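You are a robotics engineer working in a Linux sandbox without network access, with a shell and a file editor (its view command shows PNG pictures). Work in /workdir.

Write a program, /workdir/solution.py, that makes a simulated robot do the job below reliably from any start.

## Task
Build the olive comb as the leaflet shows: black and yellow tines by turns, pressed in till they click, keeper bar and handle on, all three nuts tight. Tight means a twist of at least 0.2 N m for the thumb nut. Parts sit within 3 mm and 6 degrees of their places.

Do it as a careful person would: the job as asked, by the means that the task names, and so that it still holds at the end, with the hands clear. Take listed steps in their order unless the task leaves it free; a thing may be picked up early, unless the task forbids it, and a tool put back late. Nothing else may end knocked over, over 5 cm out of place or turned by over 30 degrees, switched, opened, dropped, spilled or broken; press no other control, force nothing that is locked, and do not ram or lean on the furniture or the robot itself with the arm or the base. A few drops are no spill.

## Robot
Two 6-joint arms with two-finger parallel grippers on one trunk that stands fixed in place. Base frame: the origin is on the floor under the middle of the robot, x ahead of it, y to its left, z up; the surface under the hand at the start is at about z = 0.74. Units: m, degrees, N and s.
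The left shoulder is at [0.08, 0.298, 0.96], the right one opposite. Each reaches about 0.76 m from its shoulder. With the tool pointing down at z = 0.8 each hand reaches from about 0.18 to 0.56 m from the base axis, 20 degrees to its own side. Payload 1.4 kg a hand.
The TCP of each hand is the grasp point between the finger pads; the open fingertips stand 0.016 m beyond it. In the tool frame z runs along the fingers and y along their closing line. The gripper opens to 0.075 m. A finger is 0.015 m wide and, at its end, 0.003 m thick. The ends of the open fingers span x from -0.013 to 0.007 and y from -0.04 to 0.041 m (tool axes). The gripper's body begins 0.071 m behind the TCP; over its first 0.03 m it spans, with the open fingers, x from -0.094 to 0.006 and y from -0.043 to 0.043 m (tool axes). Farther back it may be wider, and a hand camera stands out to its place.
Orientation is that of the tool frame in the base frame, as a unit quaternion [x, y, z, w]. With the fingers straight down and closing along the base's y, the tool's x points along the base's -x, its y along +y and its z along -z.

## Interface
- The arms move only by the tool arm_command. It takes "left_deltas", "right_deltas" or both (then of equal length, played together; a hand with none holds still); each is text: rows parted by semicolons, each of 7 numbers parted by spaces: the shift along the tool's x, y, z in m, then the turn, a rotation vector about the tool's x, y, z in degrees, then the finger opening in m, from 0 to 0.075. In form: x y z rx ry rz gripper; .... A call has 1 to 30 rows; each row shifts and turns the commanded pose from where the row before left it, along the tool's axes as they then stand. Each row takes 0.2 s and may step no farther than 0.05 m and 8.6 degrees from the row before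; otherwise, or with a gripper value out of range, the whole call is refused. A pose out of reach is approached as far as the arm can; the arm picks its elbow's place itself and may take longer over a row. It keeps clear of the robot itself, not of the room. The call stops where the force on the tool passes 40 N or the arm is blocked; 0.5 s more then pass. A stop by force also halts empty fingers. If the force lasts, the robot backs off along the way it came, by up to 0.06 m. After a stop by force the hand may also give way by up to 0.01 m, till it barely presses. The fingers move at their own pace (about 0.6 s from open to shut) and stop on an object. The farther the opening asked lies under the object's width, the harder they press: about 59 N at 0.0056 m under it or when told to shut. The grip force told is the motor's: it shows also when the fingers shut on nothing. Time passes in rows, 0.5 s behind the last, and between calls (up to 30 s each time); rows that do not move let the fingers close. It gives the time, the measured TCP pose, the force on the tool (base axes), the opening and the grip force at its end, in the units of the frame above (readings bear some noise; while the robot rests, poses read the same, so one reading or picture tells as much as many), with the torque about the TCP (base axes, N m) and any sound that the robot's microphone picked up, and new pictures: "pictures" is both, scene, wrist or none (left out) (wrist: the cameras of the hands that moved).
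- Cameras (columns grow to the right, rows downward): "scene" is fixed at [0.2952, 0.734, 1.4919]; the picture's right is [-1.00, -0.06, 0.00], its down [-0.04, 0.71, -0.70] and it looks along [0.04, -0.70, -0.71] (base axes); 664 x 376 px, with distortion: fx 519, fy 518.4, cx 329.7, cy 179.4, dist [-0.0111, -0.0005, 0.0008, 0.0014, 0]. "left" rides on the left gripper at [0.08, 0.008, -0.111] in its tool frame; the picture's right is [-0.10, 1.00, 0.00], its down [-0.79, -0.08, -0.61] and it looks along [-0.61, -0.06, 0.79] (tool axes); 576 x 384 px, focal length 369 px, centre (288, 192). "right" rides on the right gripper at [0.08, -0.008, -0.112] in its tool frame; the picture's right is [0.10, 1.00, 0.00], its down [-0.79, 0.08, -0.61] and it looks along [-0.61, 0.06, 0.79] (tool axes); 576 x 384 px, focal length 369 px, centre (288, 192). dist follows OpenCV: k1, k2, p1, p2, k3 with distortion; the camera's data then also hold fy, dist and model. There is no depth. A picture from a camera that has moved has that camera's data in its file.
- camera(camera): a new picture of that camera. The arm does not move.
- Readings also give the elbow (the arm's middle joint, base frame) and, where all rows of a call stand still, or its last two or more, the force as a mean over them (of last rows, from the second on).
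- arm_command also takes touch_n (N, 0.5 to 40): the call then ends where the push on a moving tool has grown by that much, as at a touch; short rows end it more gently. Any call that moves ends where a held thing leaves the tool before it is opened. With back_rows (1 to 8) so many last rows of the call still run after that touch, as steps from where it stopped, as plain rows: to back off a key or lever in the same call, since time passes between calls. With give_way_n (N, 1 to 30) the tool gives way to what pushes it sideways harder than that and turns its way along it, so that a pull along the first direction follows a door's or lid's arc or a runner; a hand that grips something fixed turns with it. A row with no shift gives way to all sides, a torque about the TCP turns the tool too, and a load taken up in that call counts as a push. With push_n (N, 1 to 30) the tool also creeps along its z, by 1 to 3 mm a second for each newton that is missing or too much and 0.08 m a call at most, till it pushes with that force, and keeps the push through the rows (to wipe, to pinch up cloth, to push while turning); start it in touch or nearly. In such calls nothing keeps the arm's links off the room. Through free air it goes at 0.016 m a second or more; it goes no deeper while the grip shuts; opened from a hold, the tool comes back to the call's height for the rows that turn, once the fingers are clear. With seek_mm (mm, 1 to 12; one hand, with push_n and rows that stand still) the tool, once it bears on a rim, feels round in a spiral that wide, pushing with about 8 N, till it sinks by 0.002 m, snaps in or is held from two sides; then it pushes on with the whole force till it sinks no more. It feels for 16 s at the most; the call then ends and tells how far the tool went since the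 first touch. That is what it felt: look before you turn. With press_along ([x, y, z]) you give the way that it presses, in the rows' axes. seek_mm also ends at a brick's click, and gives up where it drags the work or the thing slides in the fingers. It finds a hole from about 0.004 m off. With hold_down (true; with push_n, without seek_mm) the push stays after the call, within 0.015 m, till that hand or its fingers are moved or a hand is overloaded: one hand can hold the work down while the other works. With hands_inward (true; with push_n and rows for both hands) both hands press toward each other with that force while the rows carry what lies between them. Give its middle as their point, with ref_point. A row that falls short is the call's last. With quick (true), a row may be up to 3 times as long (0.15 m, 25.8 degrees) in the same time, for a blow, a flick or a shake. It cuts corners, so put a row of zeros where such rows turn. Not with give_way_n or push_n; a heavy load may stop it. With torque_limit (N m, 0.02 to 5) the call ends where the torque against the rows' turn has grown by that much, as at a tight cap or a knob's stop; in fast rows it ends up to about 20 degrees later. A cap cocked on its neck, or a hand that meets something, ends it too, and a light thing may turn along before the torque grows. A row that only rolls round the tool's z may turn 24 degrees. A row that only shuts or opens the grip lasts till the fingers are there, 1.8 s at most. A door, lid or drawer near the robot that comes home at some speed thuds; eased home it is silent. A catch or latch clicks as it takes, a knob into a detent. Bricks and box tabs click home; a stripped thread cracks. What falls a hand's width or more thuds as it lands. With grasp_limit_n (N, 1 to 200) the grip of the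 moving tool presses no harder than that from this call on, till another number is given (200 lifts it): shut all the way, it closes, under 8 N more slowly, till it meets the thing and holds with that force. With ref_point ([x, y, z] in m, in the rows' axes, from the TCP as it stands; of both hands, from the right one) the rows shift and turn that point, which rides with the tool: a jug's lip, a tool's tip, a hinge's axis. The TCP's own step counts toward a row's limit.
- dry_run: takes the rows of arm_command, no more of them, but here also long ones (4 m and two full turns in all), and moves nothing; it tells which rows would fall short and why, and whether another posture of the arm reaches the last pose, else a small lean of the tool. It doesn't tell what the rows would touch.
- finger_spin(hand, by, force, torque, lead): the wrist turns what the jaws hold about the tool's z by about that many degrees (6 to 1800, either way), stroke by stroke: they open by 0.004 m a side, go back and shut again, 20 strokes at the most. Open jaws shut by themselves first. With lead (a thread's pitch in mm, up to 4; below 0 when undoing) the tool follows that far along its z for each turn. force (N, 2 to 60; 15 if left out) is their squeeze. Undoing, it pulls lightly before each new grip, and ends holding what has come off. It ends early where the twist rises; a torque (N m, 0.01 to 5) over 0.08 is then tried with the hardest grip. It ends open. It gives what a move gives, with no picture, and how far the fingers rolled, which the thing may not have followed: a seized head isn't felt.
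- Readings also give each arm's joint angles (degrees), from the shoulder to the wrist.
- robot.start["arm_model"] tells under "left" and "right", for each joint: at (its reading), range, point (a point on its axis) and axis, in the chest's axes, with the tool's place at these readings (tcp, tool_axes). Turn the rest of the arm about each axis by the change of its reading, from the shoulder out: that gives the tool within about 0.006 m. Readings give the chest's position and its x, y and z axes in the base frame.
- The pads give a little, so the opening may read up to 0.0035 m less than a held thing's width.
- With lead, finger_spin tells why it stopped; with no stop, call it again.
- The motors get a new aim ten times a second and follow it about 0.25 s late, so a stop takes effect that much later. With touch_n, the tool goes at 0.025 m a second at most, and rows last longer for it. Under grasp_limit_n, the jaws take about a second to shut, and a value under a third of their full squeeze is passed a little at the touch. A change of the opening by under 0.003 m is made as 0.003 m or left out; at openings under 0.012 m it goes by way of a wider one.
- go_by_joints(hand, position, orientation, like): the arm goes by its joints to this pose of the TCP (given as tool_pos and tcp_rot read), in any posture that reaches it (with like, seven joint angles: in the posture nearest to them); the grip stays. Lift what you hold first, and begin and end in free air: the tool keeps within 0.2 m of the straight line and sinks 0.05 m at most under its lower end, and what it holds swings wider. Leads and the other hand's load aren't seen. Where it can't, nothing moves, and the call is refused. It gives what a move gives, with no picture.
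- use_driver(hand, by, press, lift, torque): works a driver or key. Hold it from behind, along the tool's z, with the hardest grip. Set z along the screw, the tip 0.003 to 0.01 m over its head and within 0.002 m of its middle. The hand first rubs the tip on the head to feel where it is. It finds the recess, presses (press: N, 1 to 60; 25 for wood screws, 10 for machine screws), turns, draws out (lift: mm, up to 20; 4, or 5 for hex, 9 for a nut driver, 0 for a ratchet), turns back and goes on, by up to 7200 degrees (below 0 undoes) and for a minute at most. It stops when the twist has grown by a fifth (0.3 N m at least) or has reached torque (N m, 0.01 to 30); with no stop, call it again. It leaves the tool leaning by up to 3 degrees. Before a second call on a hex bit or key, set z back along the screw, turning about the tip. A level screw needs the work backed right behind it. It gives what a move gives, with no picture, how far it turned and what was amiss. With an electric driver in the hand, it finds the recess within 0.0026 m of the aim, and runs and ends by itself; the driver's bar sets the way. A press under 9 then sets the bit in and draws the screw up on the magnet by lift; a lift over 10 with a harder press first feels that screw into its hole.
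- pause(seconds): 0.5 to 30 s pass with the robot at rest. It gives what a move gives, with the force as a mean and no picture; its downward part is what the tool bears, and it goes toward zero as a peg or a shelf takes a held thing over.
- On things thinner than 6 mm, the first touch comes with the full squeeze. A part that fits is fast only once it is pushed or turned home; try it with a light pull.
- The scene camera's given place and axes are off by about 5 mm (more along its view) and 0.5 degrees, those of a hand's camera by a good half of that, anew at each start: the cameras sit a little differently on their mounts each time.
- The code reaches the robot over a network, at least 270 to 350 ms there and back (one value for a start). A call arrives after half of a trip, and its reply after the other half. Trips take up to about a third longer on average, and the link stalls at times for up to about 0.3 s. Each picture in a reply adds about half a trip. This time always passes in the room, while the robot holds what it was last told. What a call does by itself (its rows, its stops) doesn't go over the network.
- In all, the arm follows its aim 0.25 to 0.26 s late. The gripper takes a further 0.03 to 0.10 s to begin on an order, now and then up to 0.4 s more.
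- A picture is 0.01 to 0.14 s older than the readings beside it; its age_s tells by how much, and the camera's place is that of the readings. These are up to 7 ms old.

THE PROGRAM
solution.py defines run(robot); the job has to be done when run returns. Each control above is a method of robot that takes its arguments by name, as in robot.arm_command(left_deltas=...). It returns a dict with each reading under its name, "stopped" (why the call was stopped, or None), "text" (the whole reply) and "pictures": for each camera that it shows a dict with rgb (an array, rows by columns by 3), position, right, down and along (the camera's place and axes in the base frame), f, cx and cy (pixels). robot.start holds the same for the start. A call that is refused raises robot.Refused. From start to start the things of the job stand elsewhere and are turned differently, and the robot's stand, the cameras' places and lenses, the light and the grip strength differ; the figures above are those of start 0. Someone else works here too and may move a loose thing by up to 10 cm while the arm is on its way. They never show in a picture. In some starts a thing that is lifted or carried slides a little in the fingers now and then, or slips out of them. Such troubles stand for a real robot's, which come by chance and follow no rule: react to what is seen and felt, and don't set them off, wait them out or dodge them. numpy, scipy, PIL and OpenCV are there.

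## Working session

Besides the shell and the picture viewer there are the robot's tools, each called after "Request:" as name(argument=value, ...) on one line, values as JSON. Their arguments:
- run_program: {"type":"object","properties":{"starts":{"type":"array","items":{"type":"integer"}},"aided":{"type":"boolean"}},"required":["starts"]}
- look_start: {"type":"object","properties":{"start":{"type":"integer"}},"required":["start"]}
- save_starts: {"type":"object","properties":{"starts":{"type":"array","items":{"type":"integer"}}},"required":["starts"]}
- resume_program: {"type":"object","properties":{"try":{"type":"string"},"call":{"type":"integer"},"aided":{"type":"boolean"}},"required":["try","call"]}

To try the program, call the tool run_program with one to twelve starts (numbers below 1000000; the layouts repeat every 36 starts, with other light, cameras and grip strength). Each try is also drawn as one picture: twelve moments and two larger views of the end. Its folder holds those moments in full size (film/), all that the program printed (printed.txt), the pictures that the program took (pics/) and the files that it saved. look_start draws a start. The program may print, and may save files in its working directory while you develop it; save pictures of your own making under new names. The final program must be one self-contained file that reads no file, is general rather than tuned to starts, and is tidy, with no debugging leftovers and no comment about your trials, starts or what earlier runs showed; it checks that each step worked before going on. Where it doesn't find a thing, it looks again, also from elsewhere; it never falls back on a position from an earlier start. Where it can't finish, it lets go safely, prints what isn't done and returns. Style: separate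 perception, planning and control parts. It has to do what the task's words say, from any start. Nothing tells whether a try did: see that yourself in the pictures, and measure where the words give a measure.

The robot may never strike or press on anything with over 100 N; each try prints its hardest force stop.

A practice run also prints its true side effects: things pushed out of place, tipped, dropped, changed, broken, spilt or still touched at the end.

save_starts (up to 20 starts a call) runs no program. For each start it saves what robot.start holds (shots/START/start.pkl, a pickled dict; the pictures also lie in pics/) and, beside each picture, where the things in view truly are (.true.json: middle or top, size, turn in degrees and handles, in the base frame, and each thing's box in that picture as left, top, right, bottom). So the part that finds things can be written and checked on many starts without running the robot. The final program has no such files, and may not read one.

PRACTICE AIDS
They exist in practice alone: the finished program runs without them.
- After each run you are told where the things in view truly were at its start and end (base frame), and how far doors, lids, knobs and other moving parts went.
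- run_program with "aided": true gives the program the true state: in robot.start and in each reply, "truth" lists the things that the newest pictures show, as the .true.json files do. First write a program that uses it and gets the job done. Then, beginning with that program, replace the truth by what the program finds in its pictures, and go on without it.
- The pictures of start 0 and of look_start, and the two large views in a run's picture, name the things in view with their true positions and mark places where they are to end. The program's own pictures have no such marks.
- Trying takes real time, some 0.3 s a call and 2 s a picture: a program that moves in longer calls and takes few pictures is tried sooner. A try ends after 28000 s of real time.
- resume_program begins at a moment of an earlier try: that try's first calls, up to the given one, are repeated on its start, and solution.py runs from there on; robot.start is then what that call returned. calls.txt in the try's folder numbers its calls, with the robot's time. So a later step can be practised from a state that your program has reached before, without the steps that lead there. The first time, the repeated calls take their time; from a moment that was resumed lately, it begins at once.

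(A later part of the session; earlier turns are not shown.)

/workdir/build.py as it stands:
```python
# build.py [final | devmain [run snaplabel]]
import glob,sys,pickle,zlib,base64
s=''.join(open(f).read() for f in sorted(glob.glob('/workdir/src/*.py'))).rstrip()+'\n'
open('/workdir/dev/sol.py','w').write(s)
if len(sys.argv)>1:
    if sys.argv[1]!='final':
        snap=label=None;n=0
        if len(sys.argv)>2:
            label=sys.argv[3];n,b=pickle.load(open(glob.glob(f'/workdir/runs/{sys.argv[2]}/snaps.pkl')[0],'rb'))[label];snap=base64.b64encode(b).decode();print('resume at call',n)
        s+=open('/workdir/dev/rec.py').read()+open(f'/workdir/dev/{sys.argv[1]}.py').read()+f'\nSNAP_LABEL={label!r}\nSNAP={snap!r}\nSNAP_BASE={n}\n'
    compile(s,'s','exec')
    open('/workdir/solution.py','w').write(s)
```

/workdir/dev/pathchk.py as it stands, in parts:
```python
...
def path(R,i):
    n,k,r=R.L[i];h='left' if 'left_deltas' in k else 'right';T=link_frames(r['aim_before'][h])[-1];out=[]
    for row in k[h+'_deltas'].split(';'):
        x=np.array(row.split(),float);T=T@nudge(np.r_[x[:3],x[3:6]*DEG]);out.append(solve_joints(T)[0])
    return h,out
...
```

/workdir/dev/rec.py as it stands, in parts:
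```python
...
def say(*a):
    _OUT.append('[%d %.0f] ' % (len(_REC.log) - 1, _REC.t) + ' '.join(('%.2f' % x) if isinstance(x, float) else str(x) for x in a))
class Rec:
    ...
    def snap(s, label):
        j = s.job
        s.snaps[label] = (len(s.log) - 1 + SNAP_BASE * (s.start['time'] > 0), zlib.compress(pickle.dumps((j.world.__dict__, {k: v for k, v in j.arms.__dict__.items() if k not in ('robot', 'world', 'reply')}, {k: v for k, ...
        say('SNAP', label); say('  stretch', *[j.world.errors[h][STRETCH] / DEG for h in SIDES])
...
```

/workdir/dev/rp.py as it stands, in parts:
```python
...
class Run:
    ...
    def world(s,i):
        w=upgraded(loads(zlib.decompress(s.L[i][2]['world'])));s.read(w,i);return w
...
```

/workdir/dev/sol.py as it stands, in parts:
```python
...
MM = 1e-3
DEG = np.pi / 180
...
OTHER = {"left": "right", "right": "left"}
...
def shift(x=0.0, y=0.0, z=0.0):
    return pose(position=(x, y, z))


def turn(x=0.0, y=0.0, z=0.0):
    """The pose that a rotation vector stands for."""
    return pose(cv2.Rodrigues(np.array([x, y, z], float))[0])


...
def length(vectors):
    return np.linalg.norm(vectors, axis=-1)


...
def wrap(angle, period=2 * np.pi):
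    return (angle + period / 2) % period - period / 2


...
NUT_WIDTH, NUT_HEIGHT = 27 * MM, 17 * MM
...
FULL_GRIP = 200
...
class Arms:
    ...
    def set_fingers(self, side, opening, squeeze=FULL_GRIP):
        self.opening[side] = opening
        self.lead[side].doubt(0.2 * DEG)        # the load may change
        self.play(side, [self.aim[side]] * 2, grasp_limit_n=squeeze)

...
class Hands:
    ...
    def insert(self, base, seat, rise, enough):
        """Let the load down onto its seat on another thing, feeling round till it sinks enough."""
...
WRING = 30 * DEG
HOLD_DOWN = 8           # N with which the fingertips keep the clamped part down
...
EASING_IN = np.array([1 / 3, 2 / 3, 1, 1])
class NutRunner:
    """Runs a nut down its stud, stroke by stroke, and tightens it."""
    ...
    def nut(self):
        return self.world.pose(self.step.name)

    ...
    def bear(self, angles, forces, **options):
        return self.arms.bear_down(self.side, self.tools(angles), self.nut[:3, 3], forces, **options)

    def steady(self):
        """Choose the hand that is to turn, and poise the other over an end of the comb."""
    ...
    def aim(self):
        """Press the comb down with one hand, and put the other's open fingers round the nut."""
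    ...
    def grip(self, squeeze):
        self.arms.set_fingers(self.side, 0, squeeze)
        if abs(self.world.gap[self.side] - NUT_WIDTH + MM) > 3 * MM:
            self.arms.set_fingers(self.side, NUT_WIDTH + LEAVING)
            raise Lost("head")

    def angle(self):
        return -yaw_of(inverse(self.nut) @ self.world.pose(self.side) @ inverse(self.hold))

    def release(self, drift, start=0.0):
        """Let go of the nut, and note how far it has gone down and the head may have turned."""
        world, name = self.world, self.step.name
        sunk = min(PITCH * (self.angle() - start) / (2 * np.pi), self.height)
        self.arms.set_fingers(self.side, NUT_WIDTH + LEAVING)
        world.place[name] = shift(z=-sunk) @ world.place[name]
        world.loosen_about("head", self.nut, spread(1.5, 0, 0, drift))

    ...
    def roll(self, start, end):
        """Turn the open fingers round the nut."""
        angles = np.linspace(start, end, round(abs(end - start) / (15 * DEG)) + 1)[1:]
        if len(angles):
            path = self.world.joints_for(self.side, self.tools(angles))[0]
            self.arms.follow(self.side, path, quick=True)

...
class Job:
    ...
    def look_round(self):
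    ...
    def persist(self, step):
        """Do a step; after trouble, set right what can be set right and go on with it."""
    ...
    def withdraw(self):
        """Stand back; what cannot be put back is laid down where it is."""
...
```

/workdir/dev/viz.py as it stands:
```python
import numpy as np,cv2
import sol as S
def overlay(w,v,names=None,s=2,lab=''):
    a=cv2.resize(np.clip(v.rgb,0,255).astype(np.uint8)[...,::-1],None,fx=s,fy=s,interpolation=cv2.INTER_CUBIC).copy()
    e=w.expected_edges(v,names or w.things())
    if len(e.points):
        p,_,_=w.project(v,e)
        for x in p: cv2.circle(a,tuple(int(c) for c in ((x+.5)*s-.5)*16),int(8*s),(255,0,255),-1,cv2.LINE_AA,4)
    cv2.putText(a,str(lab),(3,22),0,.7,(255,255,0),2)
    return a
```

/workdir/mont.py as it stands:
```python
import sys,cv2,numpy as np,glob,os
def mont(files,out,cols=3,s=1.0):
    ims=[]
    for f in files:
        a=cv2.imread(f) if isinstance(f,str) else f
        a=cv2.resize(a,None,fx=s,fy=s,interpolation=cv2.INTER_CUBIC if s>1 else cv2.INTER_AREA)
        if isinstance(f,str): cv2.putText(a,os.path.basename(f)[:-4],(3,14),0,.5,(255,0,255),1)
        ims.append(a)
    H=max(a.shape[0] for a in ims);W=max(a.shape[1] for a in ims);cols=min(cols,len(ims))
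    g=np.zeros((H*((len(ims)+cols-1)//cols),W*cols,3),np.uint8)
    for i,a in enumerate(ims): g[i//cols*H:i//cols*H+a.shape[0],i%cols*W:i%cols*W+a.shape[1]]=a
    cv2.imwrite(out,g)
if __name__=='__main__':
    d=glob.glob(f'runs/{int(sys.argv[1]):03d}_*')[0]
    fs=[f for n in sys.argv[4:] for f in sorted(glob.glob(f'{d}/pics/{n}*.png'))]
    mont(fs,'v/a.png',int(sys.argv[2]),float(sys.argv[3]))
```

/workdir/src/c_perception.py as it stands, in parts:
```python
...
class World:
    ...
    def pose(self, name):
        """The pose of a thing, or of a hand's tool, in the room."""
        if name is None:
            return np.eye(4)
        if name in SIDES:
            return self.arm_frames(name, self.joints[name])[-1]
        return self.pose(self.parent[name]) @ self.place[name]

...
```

```bash
cd /workdir && cat dev/calls.py; cat dev/rec.py; cat dev/lg.sh; ls runs/042_start382 runs/042_start382/film; grep -n "SNAP\|TROUBLE" runs/042_start382/out.txt | tail -12
```

```text
import sys; sys.path.insert(0,'dev')
from rp import *
R=Run(sys.argv[1])
for i in range(int(sys.argv[2]),int(sys.argv[3])+1):
    n,k,r=R.L[i]
    if n=='camera':
        print(i,'cam',[(t['centre'][:2],t['yaw'],t['tilt']) for t in r.get('truth') or [] if t['name']=='comb head']);continue
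    h='left' if 'left_deltas' in k else 'right';o=OTHER[h]
    f=lambda v:' '.join('%5.0f'%x for x in v)
    print(i,h[0],'%2d'%(k[h+'_deltas'].count(';')+1),f(np.array(r[h+'_tool_pos'])*1000),'F',f(r[h+'_contact_force']),'T',f(np.array(r[h+'_ft_torque'])*100),'g%.1f'%(r[h+'_finger_gap']*1000),'j',f(np.array(r[h+'_joint angles'])[4:]),'|',f(np.array(r[o+'_tool_pos'])*1000),'F',f(r[o+'_contact_force']))

# ---------------- dev only
import pickle, time as _time, traceback, base64, zlib
np.set_printoptions(precision=2, suppress=True, linewidth=200)
_OUT = []
import sys as _sys, types as _types
_m = _sys.modules['solx'] = _types.ModuleType('solx')
for _c in (Lead, Step): _c.__module__ = 'solx'; setattr(_m, _c.__name__, _c)
_REC = None
def say(*a):
    _OUT.append('[%d %.0f] ' % (len(_REC.log) - 1, _REC.t) + ' '.join(('%.2f' % x) if isinstance(x, float) else str(x) for x in a))
class Rec:
    def __init__(s, robot):
        global _REC
        _REC = s
        s.robot = robot; s.start = robot.start; s.Refused = robot.Refused; s.log = [('start', {}, robot.start)]; s.t = robot.start.get('time', 0); s.snaps = {}; s.job = None; s.t0 = _time.time()
    def __getattr__(s, name):
        def f(**kw):
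            r = getattr(s.robot, name)(**kw)
            k = dict(r); s.t = r.get('time', s.t)
            if r.get('pictures'):
                k['pictures'] = {c: {**p, 'rgb': None} for c, p in r['pictures'].items()}
                if s.job: k['world'] = zlib.compress(pickle.dumps(s.job.world.__dict__), 1)
            if s.job: k['aim_before'] = dict(s.job.arms.aim)
            k['real'] = _time.time() - s.t0
            s.log.append((name, kw, k))
            extra = [l for l in r['text'].split('\n') if 'out of reach' in l or not l.startswith(('time', 'left', 'right', 'chest', 'stops so', 'stopped'))]
            if name != 'camera' and (extra or r.get('stopped')): say('  TEXT', r.get('stopped') or '', '|'.join(extra)[:300])
            return r
        return f
    def snap(s, label):
        j = s.job
        s.snaps[label] = (len(s.log) - 1 + SNAP_BASE * (s.start['time'] > 0), zlib.compress(pickle.dumps((j.world.__dict__, {k: v for k, v in j.arms.__dict__.items() if k not in ('robot', 'world', 'reply')}, {k: v for k, v in j.__dict__.items() if k not in ('arms', 'world', 'lookout', 'hands', 'start', 'runners')}, {k: v for k, v in j.hands.__dict__.items() if k not in ('arms', 'world', 'lookout')})), 1))
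        say('SNAP', label); say('  stretch', *[j.world.errors[h][STRETCH] / DEG for h in SIDES])
    def save(s):
        say('real time', _time.time() - s.t0, 'cpu', _time.process_time(), 'pictures', sum(len(r.get('pictures') or ()) for _, _, r in s.log))
        pickle.dump(s.log, open('log.pkl', 'wb')); pickle.dump(s.snaps, open('snaps.pkl', 'wb')); open('out.txt', 'w').write('\n'.join(_OUT) + '\n')
_fitted = fitted
_M = []
def fitted(*a, **k):
    t, m = _fitted(*a, **k); _M.append('%d/%d' % (m.shown, m.expected)); return t, m
def _seeing(f):
    def g(world, view, name, *a, **k):
        before = world.place[name]; _M.clear()
        tool = world.pose(view.camera)
        ok = f(world, view, name, *a, **k); d = inverse(before) @ world.place[name]
        say('  ' + f.__name__, view.camera, name, ok, *_M, (d[:3, 3] / MM).round(1), (rotation_vector(d) / DEG).round(1), 'arm', ((world.pose(view.camera) - tool)[:3, 3] / MM).round(1))
        return ok
    return g
track, recognise = _seeing(track), _seeing(recognise)
def _moving(f):
    def g(self, side, goal, *a, **k):
        r = f(self, side, goal, *a, **k)
        say('   ', f.__name__, side[0], (goal[:3, 3] / MM).round(), 'lean %d' % round(np.arccos(min(1, -goal[2, 2])) / DEG), 'miss', (self.miss(side, goal) / MM).round(1), 'bias', (self.lead[side].terms[:, 0] / DEG).round(1), self.lead[side].terms[:, 1].round(1), 'F', self.reply[side + '_contact_force'], 'gap %.1f' % (self.world.gap[side] / MM))
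        return r
    return g
Arms.travel, Arms.glide = _moving(Arms.travel), _moving(Arms.glide)
def _short(x):
    if isinstance(x, np.ndarray): return '(%.3f %.3f %d)' % (x[0, 3], x[1, 3], yaw_of(x) / DEG) if x.shape == (4, 4) else str(x.round(3)) if x.size < 7 else 'arr%d' % len(x)
    if isinstance(x, Step): return x.name
    if isinstance(x, View): return 'v'
    if isinstance(x, (tuple, list)): return '(' + ' '.join(map(_short, x)) + ')'
    return '%.4f' % x if isinstance(x, float) else str(x)[:30]
def _traced(f):
    def g(self, *a, **k):
        say('>', f.__name__, *map(_short, a))
        r = f(self, *a, **k)
        if r is not None: say('<', f.__name__, _short(r))
        return r
    return g
for _c, _names in ((Hands, 'take insert set_down let_go move put_back slide'), (NutRunner, 'wring run_down steady'), (Lookout, 'survey find_again find sits review'), (Arms, 'press twist')):
    for _n in _names.split():
        if hasattr(_c, _n): setattr(_c, _n, _traced(getattr(_c, _n)))
_aim = NutRunner.aim
def _aim2(self):
    try: _aim(self)
    finally:
        o = OTHER[self.side]; say('  POST', o, (self.arms.miss(o, self.post) / MM).round(1), self.arms.reply[o + '_contact_force'], 'room %d' % (wrist_room(self.world, {h: self.world.pose(h) for h in SIDES}) / MM))
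NutRunner.aim = _aim2
_hos = height_over_seat
def height_over_seat(world, view, name, seat):
    _M.clear(); h = _hos(world, view, name, seat); say('  HEIGHT', name, h and float(h / MM), *_M, truth(name[:3], world.pose(name)[:3, 3])); return h
_pa = plan_arrangement
def plan_arrangement(world, steps):
    t = _time.process_time(); m = _pa(world, steps); say('  PLAN', _short(m[::-1]), 'cpu', _time.process_time() - t); return m
_do = Job.do
def _do2(self, step):
    try: return _do(self, step)
    except Trouble as t:
        say('TROUBLE', t, [f.name for f in traceback.extract_tb(t.__traceback__) if f.name != 'g'][2:]); _REC.snap('trouble%d' % (len(_REC.log) - 1)); raise
Job.do = _do2
def truth(name, near=None):
    for _, _, r in _REC.log[::-1]:
        if r.get('pictures'):
            ts = [t for t in r.get('truth') or [] if name in t['name']]
            if near is not None: ts = sorted(ts, key=lambda t: length(np.array(t['centre']) - near))[:1]
            return [(t['centre'], t['yaw'], t['tilt']) for t in ts]
def run(robot):
    rec = Rec(robot)
    try:
        resumed = robot.start.get('time', 1) > 0
        if resumed:
            first = robot.start if 'left_tool_pos' in robot.start else robot.pause(seconds=0.5)
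            rec.start = {**first, 'pictures': {'scene': dict(right=[1, 0, 0], down=[0, 1, 0], along=[0, 0, 1], position=[0, 0, 0])}}
        job = rec.job = Job(rec)
        if SNAP and resumed:
            w, a, j, h = pickle.loads(zlib.decompress(base64.b64decode(SNAP)))
            job.world.__dict__.update(w); job.arms.__dict__.update(a); job.__dict__.update(j); job.hands.__dict__.update(h)
        main(job, rec, SNAP_LABEL if resumed else None)
    except Exception:
        say(traceback.format_exc()); print(_OUT[-1][-200:])
    finally:
        rec.save()
#!/bin/bash
# lg.sh RUN from to : log lines between calls
awk -v a=$2 -v b=$3 '{n=substr($1,2)+0} n>=a && n<=b' /workdir/runs/$1/out.txt | sed 's/bias.*F/F/; s/  */ /g' | cut -c1-${4:-170}
runs/042_start382:
calls.txt
film
film.png
log.pkl
out.txt
pics
printed.txt
snaps.pkl
solution.py

runs/042_start382/film:
00_0s.png
01_46s.png
02_112s.png
03_213s.png
04_352s.png
05_545s.png
06_793s.png
07_980s.png
08_1207s.png
09_1564s.png
10_1928s.png
11_2364s.png
273:[204 521] SNAP black tine 2
298:[224 569] SNAP black tine 1
318:[240 610] SNAP bar
349:[265 666] SNAP nut 1
436:[440 1109] SNAP nut 3
556:[654 1612] SNAP nut 1+
595:[691 1703] SNAP handle
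623:[711 1757] SNAP nut 2
701:[879 2192] TROUBLE the head is not where it was ['tighten', 'wring', '_aim2', 'aim']
702:[879 2192] SNAP trouble879
729:[903 2270] TROUBLE the head is not where it was ['tighten', 'wring', '_aim2', 'aim', 'reach_for', 'make_sure', 'glance']
730:[903 2270] SNAP trouble903
```

```bash
cd /workdir && python dev/calls.py 042_start382 846 880
```

```text
846 r  2   374   -27   781 F    -2    -1     0 T     8   -16    -5 g25.9 j    25    64   -64 |   395   122   816 F    -1    -0     7
847 r 12   368   -22   784 F    -2    -2    -0 T   -27     6     8 g25.9 j     5   106    29 |   395   122   816 F     0    -1     7
848 r  2   368   -22   784 F    -1    -2    -0 T     2    -2     7 g36.0 j     6   106    29 |   395   122   816 F    -1    -0     8
849 l  4   394   121   816 F     0    -0     6 T    -1    -8    -2 g14.0 j   -54   103     6 |   368   -22   784 F    -1    -2     0
850 r 26   381   -55   830 F     0     1     1 T    -5     2    -1 g36.0 j    36    63   -68 |   394   121   816 F    -0     1     5
851 cam [([0.402, -0.023], -78.0, 0)]
852 r 10   374   -29   781 F     1    -0     1 T    -5    -1     2 g36.0 j    24    63   -64 |   394   121   816 F     0    -1     6
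853 r  2   371   -27   780 F    -7    -5     1 T    12     1     4 g36.0 j    25    64   -63 |   394   121   816 F     0    -1     6
854 r  2   373   -27   781 F     1     0    -1 T     3     4    -3 g36.0 j    24    64   -63 |   394   121   816 F    -0     1     6
855 r  2   373   -26   782 F     2     1     0 T    -9    25    -1 g25.9 j    24    64   -63 |   394   121   816 F     0     1     5
856 r 12   372   -25   782 F     0    -2     0 T     4    38    -4 g25.9 j    10    70   -39 |   399   119   823 F     1     0    -0
857 r  2   372   -25   782 F    -0    -1    -1 T     1    -1    -4 g36.0 j    10    70   -39 |   398   120   821 F    -0     1     0
858 l  4   393   121   815 F    -0     0     5 T     3   -10     6 g14.0 j   -53   103     7 |   372   -25   782 F    -1    -0     0
859 r 16   380   -54   828 F     1     1     2 T    -9     7    -5 g36.0 j    35    63   -68 |   393   121   815 F    -1     0     7
860 cam [([0.402, -0.022], -76.0, 0)]
861 r 10   374   -28   782 F     0    -0     3 T    -2     6     2 g36.0 j    26    63   -65 |   393   121   815 F    -0     1     6
862 r  2   374   -27   781 F     1    -0     1 T    -3     1     1 g36.0 j    25    63   -65 |   393   121   815 F    -0     1     7
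863 r  2   373   -28   779 F     0    -0    -1 T    -1     1     1 g29.2 j    25    63   -65 |   393   121   815 F    -1     0     7
864 r  4   372   -28   776 F    -1    -2    10 T    -5     4     7 g29.2 j    24    64   -65 |   393   121   815 F    -1    -0     8
865 r  2   373   -28   776 F    -1    -2    10 T    -1   -11    -2 g26.3 j    24    64   -65 |   393   121   815 F    -0    -1     7
866 r  9   369   -27   778 F     1    -2    10 T    -2     3    39 g26.3 j     6    73   -33 |   393   121   815 F    -1     1     7
867 r  3   371   -28   779 F    -6    -3    -0 T    22   -13   -31 g26.3 j     8    72   -36 |   393   121   815 F    -0    -0     7
868 r  2   371   -27   779 F     1    -0    -0 T     0     4     1 g36.4 j     8    72   -36 |   393   121   815 F     0    -0     7
869 l  4   394   121   816 F     1    -0     8 T     1    -4     3 g14.0 j   -53   103     7 |   371   -27   779 F     0     0     0
870 r 17   381   -54   827 F    -0    -0     1 T    -1     4    -3 g36.4 j    35    63   -69 |   394   121   816 F     0    -1     8
871 cam [([0.402, -0.022], -77.0, 0)]
872 r 10   372   -28   781 F    -4    -4     1 T     1    -3     9 g36.4 j    24    64   -64 |   394   121   816 F    -1     0     8
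873 r  2   373   -29   780 F    -2    -1    -1 T    -1    -2     0 g29.2 j    25    64   -64 |   394   121   816 F    -1     0     8
874 r  4   372   -30   776 F    -1    -1     9 T    -1     2     1 g29.2 j    24    64   -64 |   394   121   816 F     0    -0     8
875 r  2   373   -30   776 F    -1    -1     9 T     6   -20    -3 g25.9 j    24    64   -64 |   394   121   816 F     0    -1     8
876 r  9   370   -31   778 F     0    -2     8 T     5    -4    33 g25.9 j     6    74   -33 |   367   138   783 F    -0    -0     3
877 r  3   371   -30   779 F    -6    -3     0 T    20   -27   -10 g25.9 j     8    72   -36 |   367   138   783 F    -1    -1     2
878 r  2   371   -30   780 F     1     0     0 T    -3     1    -1 g36.0 j     8    72   -36 |   367   138   783 F     0    -0     3
879 l  4   361   141   776 F     0     1     0 T    -5    -7    -2 g14.0 j   -46   102     7 |   371   -30   780 F     0     0     1
880 l 26   208   503  1004 F    -3    -3    -5 T     1    -8    -6 g14.0 j    80    92    -1 |   371   -30   780 F     1    -0     0
```

View /workdir/runs/042_start382/film/10_1928s.png

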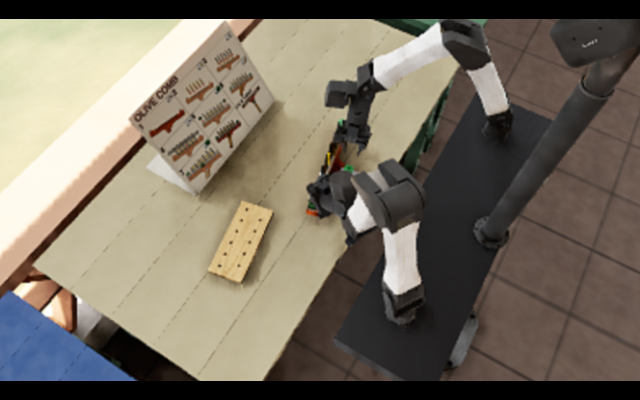

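```bash
cd /workdir && export OMP_NUM_THREADS=1 && cat dev/wr2.py; for s in 380 381 382 385 386 395; do echo == $s; python dev/wr2.py 042_start$s | cut -c1-220; done
```

```text
import sys; sys.path.insert(0,'dev')
from rp import *
import re
for d in sorted(glob.glob(f'/workdir/runs/{sys.argv[1]}*')):
    R=Run(os.path.basename(d)); lines=open(d+'/out.txt').read().split('\n')
    marks=[(int(l[1:].split()[0]),l.split('SNAP ')[1].strip()) for l in lines if 'SNAP' in l and 'trouble' not in l]+[(10**6,'')]
    for (a,nut),(b,_) in zip(marks,marks[1:]):
        if not nut.startswith('nut'): continue
        ev=[]; start=None
        for l in lines:
            if not l.startswith('['): continue
            i=int(l[1:].split()[0])
            if a<=i<=b:
                if '> insert' in l and start is None: start=i; seat=[float(x) for x in l.split('(')[1].split()[:2]]
                if '< wring' in l: ev.append((i,'W%.2f'%float(l.split()[-1])))
                if 'torque grew' in l: ev.append((i,'SNUG'))
                if '> let_go' in l and start: ev.append((i,'go'))
        if start is None: continue
        for i in R.P:
            if start<=i<=b:
                T=R.L[i][2].get('truth') or []; H=[t for t in T if t['name']=='comb head']
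                if not H: continue
                H=H[0]; F=on_table(*H['centre'][:2],H['yaw']*DEG)@shift(y=.035); p=(F@shift(*seat))[:3,3]
                N=[t for t in T if 'nut' in t['name'] and length(t['centre'][:2]-p[:2])<.015]
                if N: ev.append((i,'%d/%d'%((N[0]['yaw']-H['yaw'])%360,round(N[0]['centre'][2]*1000)%100)))
        print(d.split('start')[1],nut,seat,' '.join(e[1] for e in sorted(ev)))
== 380
380 nut 2 [0.143, 0.0] 182/6 182/4 182/7 182/6 182/9 go 182/95 182/95 181/95 304/94 66/93 189/93 312/92 74/91 198/91 322/90 85/89 206/89 SNUG 155/89 W0.30 129/89 W0.36 107/89
380 nut 3 [-0.143, 0.0] 353/63 354/7 go 353/95 353/95 353/95 117/94 121/93 122/92 124/91 127/90 132/89 SNUG 352/89 W0.29 327/89 W0.36 303/89 W0.47 279/89 W0.52 259/89
380 nut 1 [0.0, -0.062] go SNUG W0.35 W0.46 W0.36 W0.34
== 381
381 nut 2 [0.143, 0.0] 272/5 go 272/95 272/95 272/95 274/94 275/93 276/92 278/91 278/90 281/89 SNUG 277/89 W0.17 251/89 W0.24 225/89 W0.33 200/89
381 nut 3 [-0.143, 0.0] go 44/95 44/95 44/95 168/94 290/93 54/93 176/92 298/91 60/91 183/90 SNUG W0.22 W0.19 W0.27 W0.31 W0.37 280/89
381 nut 1 [0.0, -0.062] 293/86 go 293/73 293/73 293/73 293/73 293/73 293/73 293/73 295/72 299/71 62/71 184/70 306/69 68/69 190/68 312/67 SNUG 294/67 W0.33 269/67 W0.40 258/67 W0.49 241/67 W0.58 240/67
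== 382
382 nut 1 [0.143, 0.0] 356/61 356/5 go 356/95 356/95 356/95 359/94 0/93 2/92 3/91 6/90 10/89 SNUG 357/89 W0.24 332/89 W0.30 307/89 W0.37 286/89
382 nut 3 [-0.143, 0.0] 259/7 go 259/95 259/95 259/95 261/94 263/93 265/92 267/91 269/90 272/89 SNUG 257/89 W0.21 230/89 W0.28 205/89 W0.46 203/89 W0.39 186/89
382 nut 2 [0.0, -0.062] go SNUG W0.40 W0.34 W0.35 W0.34
== 385
385 nut 1 [0.143, 0.0] 149/61 149/6 go 150/95 150/95 150/95 150/94 152/93 154/92 155/91 158/90 162/89 SNUG 122/89 W0.24 97/89 W0.30 77/89 W0.36 55/89
385 nut 2 [-0.143, 0.0] 310/61 310/6 go 310/95 310/95 310/95 314/94 318/93 320/92 322/91 322/90 323/89 SNUG 308/89 W0.23 280/89 W0.30 257/89 W0.39 233/89 W0.52 216/89
385 nut 3 [0.0, -0.062] go SNUG W0.37 W0.25 W0.45 W0.47
== 386
386 nut 2 [0.143, 0.0] 23/63 24/6 go 24/95 24/95 24/95 29/94 33/93 35/92 36/91 39/90 41/89 SNUG 26/89 W0.18 1/89 W0.33 336/89
386 nut 1 [-0.143, 0.0] 202/60 202/5 go 202/95 202/95 202/95 325/94 90/93 212/93 336/92 99/91 223/91 346/90 111/89 234/89 SNUG 202/89 W0.29 179/89 W0.28 155/89 W0.38 130/89 W0.40 111/89
386 nut 3 [0.0, -0.062] go SNUG W0.39 W0.27 W0.46 W0.69
== 395
395 nut 1 [0.143, 0.0] 31/59 32/9 go 32/95 32/95 32/95 155/94 278/93 43/93 165/92 289/91 52/91 177/90 301/89 65/89 SNUG 37/89 W0.37 19/89 W0.25 353/89 W0.25 327/89 W0.34 304/89
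395 nut 2 [-0.143, 0.0] 24/60 25/4 go 25/95 25/95 25/95 30/94 33/93 36/92 41/91 47/90 49/89 SNUG 24/89 W0.27 358/89 W0.29 333/89 W0.44 308/89 W0.55 283/89
395 nut 3 [0.0, -0.062] go SNUG W0.26 W0.33 W0.33 W0.27 W0.32 W0.32 W0.24 W0.28 W0.27
```

```bash
cd /workdir && export OMP_NUM_THREADS=1 && cat > dev/wr3.py <<'E'
# per wring: hand rotation, gaps, displacement of both hands
import sys; sys.path.insert(0,'dev')
from rp import *
for d in sorted(glob.glob(f'/workdir/runs/{sys.argv[1]}*')):
    R=Run(os.path.basename(d)); lines=[(int(l[1:].split()[0]),l) for l in open(d+'/out.txt') if l.startswith('[')]
    a=[i for i,l in lines if 'SNAP nut' in l]
    a=a[-1] if a and len(sys.argv)<3 else 0
    print(d[-3:])
    for i,l in lines:
        if i>a and '< twist' in l:
            n,k,r=R.L[i];p=R.L[i-1][2];q=R.L[i+1][2]
            h='left' if 'left_deltas' in k else 'right';o=OTHER[h]
            rot=lambda r:Rotation.from_quat(r[h+'_tcp_rot'])
            f=lambda v:' '.join('%4.0f'%x for x in v)
            print(i,h[0],'lean %d'%(np.arccos(-rot(p).as_matrix()[2,2])/DEG),'rot',f((rot(r)*rot(p).inv()).as_rotvec()/DEG),'back',f((rot(q)*rot(r).inv()).as_rotvec()/DEG),'d',f((np.array(r[h+'_tool_pos'])-p[h+'_tool_pos'])/MM),'gap %.1f %.1f'%(p[h+'_finger_gap']/MM,r[h+'_finger_gap']/MM),'G%d'%r[h+'_gripper_force'],'F',f(r[h+'_contact_force']),'W',l.split()[-1][:4],'post d',f((np.array(r[o+'_tool_pos'])-p[o+'_tool_pos'])/MM),'F',f(r[o+'_contact_force']))
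E
python dev/wr3.py 042_start395 all; python dev/wr3.py 042_start381 all; python dev/wr3.py 042_start385;  python dev/wr3.py 042_start380
```

```text
395
496 r lean 10 rot    1   -0  -27 back    0    1    3 d   -1   -3    3 gap 25.9 25.9 G58 F    3    0    7 W 0.36 post d    1   -0    0 F    3    0    7
506 r lean 8 rot    1    1  -28 back    0    0    3 d   -0   -4    2 gap 25.9 25.9 G58 F    4   -0    6 W 0.24 post d    0    0    0 F    0   -1    8
518 r lean 8 rot    1    1  -28 back    0    1    3 d   -2   -4    2 gap 25.9 25.9 G57 F    3    0    7 W 0.24 post d    0   -0    0 F    0   -1    8
531 r lean 8 rot    1    1  -26 back   -0    1    3 d   -3   -3    2 gap 25.9 25.9 G57 F    3    1    6 W 0.33 post d    1   -0    0 F    2    0    8
709 l lean 1 rot   -1    1  -28 back    0   -0    3 d    0   -0    0 gap 25.9 25.9 G58 F    1   -0    8 W 0.26 post d   -0   -0   -0 F    2    2   10
720 l lean 1 rot   -1    0  -27 back    0   -0    3 d    0   -1    0 gap 26.3 26.3 G57 F   -2    1    8 W 0.29 post d   -0    0   -0 F    3    2   10
731 l lean 1 rot   -1    1  -27 back    0   -1    2 d    0   -1    0 gap 25.9 25.9 G57 F   -2   -0    7 W 0.44 post d   -0    0    0 F   -0   -1    9
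743 l lean 1 rot   -1    1  -26 back    0   -1    2 d    0   -0    0 gap 25.9 26.3 G57 F    2   -0    8 W 0.54 post d   -0    0   -0 F   -1   -1    9
769 r lean 9 rot    1    0  -27 back    0    1    3 d   -0   -3    3 gap 26.3 25.9 G57 F    2    1    7 W 0.29 post d    0   -0   -0 F    2    0    9
780 r lean 4 rot    1    2  -26 back    0    0    3 d   -4   -1    1 gap 25.9 25.9 G58 F    1    0    7 W 0.38 post d    3   -1    0 F    0    1    9
962 l lean 29 rot   -0    1  -29 back   -1   -1    3 d    3   -1    0 gap 25.9 25.9 G57 F   -2   -0    9 W 0.26 post d    0    0    0 F    0   -0    8
976 l lean 29 rot   -1    1  -28 back   -0   -1    3 d    2   -2    0 gap 26.3 25.9 G58 F   -2   -1    8 W 0.33 post d    0    0    0 F   -0    0   10
990 l lean 29 rot   -1    1  -29 back   -0   -1    3 d    1   -2    1 gap 25.9 25.9 G58 F   -2   -1    8 W 0.32 post d    0    0    0 F    1    0    8
1003 l lean 52 rot    0    1  -28 back   -1   -1    4 d   12    4    0 gap 26.3 25.9 G57 F   -0   -2    6 W 0.27 post d   -0    0   -0 F   -1   -1    9
1017 l lean 29 rot   -1    1  -28 back   -0   -1    3 d    1   -2    1 gap 25.9 25.9 G58 F   -2   -1    8 W 0.31 post d    0    0    0 F    1    1    9
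1030 l lean 52 rot    1    0  -28 back   -1   -1    4 d   10    4    0 gap 26.3 25.9 G57 F   -2   -0    8 W 0.31 post d   -0    0    0 F    1    1    8
1041 l lean 52 rot    1    1  -29 back   -1   -1    5 d   10    1    0 gap 26.3 25.9 G58 F   -2   -2    7 W 0.23 post d   -0    0    0 F    0    0    9
1053 l lean 52 rot    0    1  -29 back   -1   -1    4 d    8    1    0 gap 26.3 25.9 G57 F   -1   -2    6 W 0.27 post d    0    0    0 F    0    1    8
1066 l lean 52 rot    0    1  -30 back   -1   -1    4 d    7    1    1 gap 25.9 25.9 G57 F   -2   -1    7 W 0.26 post d    0    0    0 F   -1    2    8
381
517 r lean 3 rot   -2   -0  -28 back    0    0    3 d    1   -1   -1 gap 26.2 26.2 G58 F    2   -1    7 W 0.17 post d    0    0    0 F    1   -2   11
527 r lean 4 rot   -2   -1  -28 back    1    1    3 d    0   -0   -1 gap 26.1 26.1 G58 F    3   -0    6 W 0.24 post d    0    0    0 F   -1    2   10
538 r lean 3 rot   -2   -0  -27 back    1    0    2 d    0   -0   -1 gap 26.2 26.1 G57 F    3   -1    6 W 0.33 post d    0    0    0 F    0    0   10
750 l lean 50 rot   -1   -1  -30 back    0    0    3 d    0    4   -4 gap 26.2 26.2 G57 F   -0   -2    6 W 0.21 post d   -0    0    0 F    2    0   10
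761 l lean 50 rot   -1   -1  -30 back    0    0    3 d    0    4   -3 gap 26.0 26.0 G58 F    1   -3    5 W 0.18 post d    0    0    0 F    0    1   11
775 l lean 50 rot   -1   -1  -29 back    0    1    3 d    1    4   -3 gap 26.2 26.2 G58 F    0   -3    6 W 0.26 post d   -0   -0    0 F    1    0   11
786 l lean 50 rot   -2   -2  -29 back    1    1    3 d    3    5   -4 gap 26.4 26.1 G57 F    1   -3    4 W 0.30 post d   -1   -0    0 F   -2   -0   11
797 l lean 50 rot   -2   -2  -29 back    1    1    3 d    4    6   -3 gap 26.2 26.1 G58 F    1   -4    3 W 0.37 post d   -2   -1    0 F    1   -0   12
828 r lean 4 rot   -2   -0  -28 back    0    0    2 d   -1   -1   -0 gap 26.2 26.2 G58 F    2   -1    6 W 0.28 post d    0    0   -0 F   -0    0   12
838 r lean 3 rot   -2   -0  -27 back    0    0    2 d   -0   -1   -0 gap 26.0 26.0 G57 F    3   -1    8 W 0.38 post d    0    0   -0 F    0    0    9
1080 r lean 38 rot   -1   -1  -28 back    0    0    2 d   -3    1   -3 gap 26.2 26.4 G57 F    0   -3    8 W 0.32 post d    0    0    0 F    0   -0    8
1091 r lean 38 rot   -1   -1  -28 back    0    0    2 d   -3    1   -3 gap 26.4 26.1 G57 F   -1   -4    9 W 0.39 post d   -1    1   -1 F    2    1    7
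1102 r lean 38 rot   -1   -2  -26 back    1    1    3 d   -2    3   -4 gap 26.0 26.6 G58 F   -2   -3    9 W 0.49 post d    1    1   -0 F    2   -0    5
1112 r lean 38 rot   -1   -2  -26 back    1    1    3 d   -2    5   -3 gap 26.2 26.6 G58 F    0   -2    8 W 0.57 post d    2    1   -0 F    0    1    7
385
845 r lean 9 rot   -1   -1  -26 back    1    0    2 d   -0   -3    1 gap 26.1 26.1 G53 F    2   -0    4 W 0.36 post d    0    0    0 F    1   -2    9
855 r lean 8 rot   -0   -0  -28 back    1    0    2 d   -3   -5    1 gap 26.1 26.1 G53 F    1   -2    6 W 0.25 post d    1    0   -0 F    0    2    9
865 r lean 9 rot   -1   -0  -26 back    1    1    2 d   -2   -5    1 gap 26.1 26.4 G52 F    2   -2    6 W 0.44 post d    1    0    0 F    1   -0    9
875 r lean 8 rot   -0    0  -26 back    1    1    3 d   -7   -3    1 gap 26.1 26.4 G52 F    2   -2    5 W 0.46 post d    0    0    0 F    2   -2    9
380
1104 r lean 1 rot   -2   -0  -27 back    1    0    2 d   -0   -3   -0 gap 26.0 26.0 G56 F    2   -1    6 W 0.35 post d    0    0    0 F   -1    2    9
1114 r lean 10 rot   -2   -1  -28 back    1    1    2 d   -1   -3   -1 gap 26.0 26.0 G56 F    6   -5    5 W 0.45 post d    0    0    0 F    3   -4    8
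1125 r lean 10 rot   -2   -1  -27 back    1    0    3 d   -0   -3   -1 gap 26.4 26.0 G57 F    3   -0    6 W 0.35 post d    0    0    0 F    0   -0    8
1136 r lean 10 rot   -2   -1  -26 back    2    1    3 d   -0   -3   -1 gap 26.4 26.0 G57 F    2   -0    7 W 0.33 post d    0    0    0 F   -1   -1    9
```

```bash
cd /workdir && cat dev/x5.py; cat dev/x9.py | head -60; python - <<'E'
import sys; sys.path.insert(0,'dev')
from rp import *
R=Run('042_start381')
for i in R.P[-3:]:
    print(i,[(t['name'],t['centre'],t['yaw'],t['tilt']) for t in R.L[i][2]['truth'] if 'tine' not in t['name']])
print(R.L[R.P[-1]][2]['truth'][0])
E
```

```text
def main(job, rec, label):
    w, a = job.world, job.arms
    if not label:
        job.look_round(); rec.snap('surveyed'); job.steps = job.steps[11:]
    try:
        while job.steps:
            rec.snap(job.steps[0].name + '+' * (len(job.steps) == 3))
            job.persist(job.steps[0]); job.steps.pop(0)
        print('done')
    except Trouble as t: print('GAVE UP', t); say('GAVE UP', t)
    job.withdraw()
def main(job, rec, label):
    w, a = job.world, job.arms
    def note(s):
        r = rec.pause(seconds=1.0); a.take_readings(r); print(s, r['left_tool_pos'], r['left_contact_force'], r['right_tool_pos'])
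    P = np.array([.45, .42, TABLE_Z])
    tool = shift(*P) @ leaning(15 * DEG, 40 * DEG) @ shift(-5 * MM, 0, -15.5 * MM)
    a.opening['left'] = 12 * MM
    Q = np.array([.42, -.52, TABLE_Z]); T = shift(*Q) @ leaning(-30 * DEG, 0) @ shift(z=-.016)
    a.travel('right', shift(z=.04) @ T, alone=False)
    a.follow('right', straight_path(w, 'right', w.pose('right'), shift(z=-.04) @ T), free=False, touch_n=8); print(a.reply['stopped'])
    a.travel('left', shift(z=.04) @ tool, alone=False); note('air')
    a.follow('left', straight_path(w, 'left', w.pose('left'), shift(z=-.04) @ tool), free=False, touch_n=8); note('touch')
    a.aim = dict(w.joints)
    t = w.pose('left')
    a.bear_down('left', [t] * 4, P, [4, 8, 12, 12]); note('press')
    T = w.pose('right')
    a.bear_down('right', [T] * 3, Q, [5, 10, 15])
    a.bear_down('right', [T @ turn(z=s * 8 * DEG) for s in range(1, 8)], Q, 15, torque_limit=0.05); print(a.reply['stopped']); note('after torque stop')
    if a.reply['left_contact_force'][2] < 6:
        a.aim['left'] = w.joints['left']; a.bear_down('left', [t] * 4, P, [4, 8, 12, 12]); note('press')
    a.glide('right', shift(z=.15) @ T)
    r = rec.arm_command(right_deltas='; '.join(['-0.04 0 0 0 0 0 0.075'] * 8)); print(r['stopped'], [l for l in r['text'].split('\n') if 'reach' in l]); note('after out of reach')
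1096 [('comb head', [0.45, -0.111, 0.767], -52.0, 0), ('keeper bar', [0.478, -0.091, 0.774], 128.0, 0), ('comb handle', [0.372, -0.169, 0.753], -54.0, 0), ('thumb nut', [0.565, -0.204, 0.789], 103.0, 0), ('thumb nut', [0.428, -0.128, 0.767], -154.0, 0)]
1107 [('comb head', [0.452, -0.11, 0.767], -52.0, 0), ('keeper bar', [0.48, -0.089, 0.774], 128.0, 0), ('comb handle', [0.374, -0.168, 0.753], -54.0, 0), ('thumb nut', [0.567, -0.201, 0.789], 103.0, 0), ('thumb nut', [0.43, -0.127, 0.767], -171.0, 0)]
1117 [('comb head', [0.451, -0.11, 0.767], -53.0, 0), ('keeper bar', [0.48, -0.089, 0.774], 127.0, 0), ('comb handle', [0.373, -0.167, 0.753], -54.0, 0), ('thumb nut', [0.565, -0.203, 0.789], 102.0, 0), ('thumb nut', [0.429, -0.127, 0.767], -173.0, 0), ('thumb nut', [0.392, 0.025, 0.789], -132.0, 0)]
{'name': 'comb head', 'centre': [0.451, -0.11, 0.767], 'size': [0.32, 0.104, 0.053], 'yaw': -53.0, 'tilt': 0, 'foot_top_z': [0.74, 0.793]}
```

```bash
cd /workdir && python - <<'E'
import sys; sys.path.insert(0,'dev')
from rp import *
R=Run('042_start381')
for i in range(1105,1118):
    r=R.L[i][2]
    print(i,R.L[i][0],[(t['name'][-4:],t['yaw']) for t in r.get('truth') or [] if 'tine' not in t['name']])
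E
```

```text
1105 arm_command [('head', -52.0), (' bar', 128.0), ('ndle', -54.0), (' nut', 103.0), (' nut', -171.0)]
1106 arm_command [('head', -52.0), (' bar', 128.0), ('ndle', -54.0), (' nut', 103.0), (' nut', -171.0)]
1107 camera [('head', -52.0), (' bar', 128.0), ('ndle', -54.0), (' nut', 103.0), (' nut', -171.0)]
1108 arm_command [('head', -52.0), (' bar', 128.0), ('ndle', -54.0), (' nut', 103.0), (' nut', -171.0)]
1109 arm_command [('head', -52.0), (' bar', 128.0), ('ndle', -54.0), (' nut', 103.0), (' nut', -171.0)]
1110 arm_command [('head', -52.0), (' bar', 128.0), ('ndle', -54.0), (' nut', 103.0), (' nut', -171.0)]
1111 arm_command [('head', -52.0), (' bar', 128.0), ('ndle', -54.0), (' nut', 103.0), (' nut', -171.0)]
1112 arm_command [('head', -53.0), (' bar', 127.0), ('ndle', -55.0), (' nut', 102.0), (' nut', -174.0)]
1113 arm_command [('head', -53.0), (' bar', 127.0), ('ndle', -55.0), (' nut', 102.0), (' nut', -173.0)]
1114 arm_command [('head', -53.0), (' bar', 127.0), ('ndle', -55.0), (' nut', 102.0), (' nut', -173.0)]
1115 arm_command [('head', -53.0), (' bar', 127.0), ('ndle', -54.0), (' nut', 102.0), (' nut', -173.0)]
1116 arm_command [('head', -53.0), (' bar', 127.0), ('ndle', -54.0), (' nut', 102.0), (' nut', -173.0)]
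1117 camera [('head', -53.0), (' bar', 127.0), ('ndle', -54.0), (' nut', 102.0), (' nut', -173.0), (' nut', -132.0)]
```

```bash
cd /workdir && cat > dev/x9.py <<'E'
def state(self):
    r = self.arms.reply; T = r.get('truth') or []
    def one(n, near=None):
        ts = [t for t in T if n in t['name']]
        if near is not None: ts = [t for t in ts if length(np.array(t['centre']) - near) < .03]
        return ts[0] if ts else dict(yaw=np.nan, tilt=-1, centre=[0, 0, 0], foot_top_z=[0, 0])
    H, N, A = one('head'), one('nut', self.nut[:3, 3]), one('handle')
    say('ST hand %.0f nut %.0f head %.0f handle %.0f W %.2f gap %.1f' % (self.angle() / DEG, (H['yaw'] - N['yaw']) % 360, H['yaw'], wrap((A['yaw'] - H['yaw']) * DEG) / DEG, _twist(self.arms, self.side, self.nut[:3, 3]), self.world.gap[self.side] / MM), r[self.side + '_contact_force'], 'tilt', H['tilt'], A['tilt'], N['tilt'], N['centre'], A['foot_top_z'])
def _twist(self, side, point):
    lever = self.world.pose(side)[:3, 3] - point
    return (self.reply[f"{side}_ft_torque"] + np.cross(lever, self.reply[f"{side}_contact_force"]))[2]
def wring(self, force=HOLD_DOWN, way=1):
    self.aim()
    start = max(np.arange(0, self.span - WRING + DEG, 15 * DEG), key=lambda angle: abs((turn(z=-angle - 5 * DEG) @ self.hold)[0, 1]))
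    if way < 0: start += WRING
    say('WRING', force, way, 'lean %d' % round(np.arccos(-self.hold[2, 2]) / DEG), 'closing %d' % round(np.arctan2(*(turn(z=-start) @ self.hold)[1::-1, 1]) / DEG))
    self.roll(0, start)
    self.arms.set_fingers(self.side, NUT_WIDTH + 2 * MM)
    if force:
        self.hold = shift(z=-4 * MM) @ self.hold
        self.bear([start] * 4, force * EASING_IN)
    state(self)
    self.grip(FULL_GRIP); state(self)
    for k in range(1, 7):
        self.bear([start + way * k * 5 * DEG] * 2, force); state(self)
    twist = self.arms.twist(self.side, self.nut[:3, 3])
    self.bear([self.angle() - way * 4 * DEG] * 3, np.linspace(force, 0, 3)); state(self)
    self.release(4, start); state(self)
    return twist
NutRunner.wring = wring
def main(job, rec, label):
    w, a = job.world, job.arms
    if not label:
        job.look_round(); rec.snap('surveyed'); job.steps = [job.steps[11]] + job.steps[-2:]
    try:
        while job.steps:
            rec.snap(job.steps[0].name); last = job.steps[0]
            job.persist(job.steps[0]); job.steps.pop(0)
        r = job.runners[last]; rec.snap('tight')
        r.steady(); r.wring(16); r.wring(0)
        for _ in range(4): r.wring(8, -1)
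        print('done')
    except Trouble as t: print('GAVE UP', t); say('GAVE UP', t)
    job.withdraw()
E
python build.py x9
```

```text
(no output)
```

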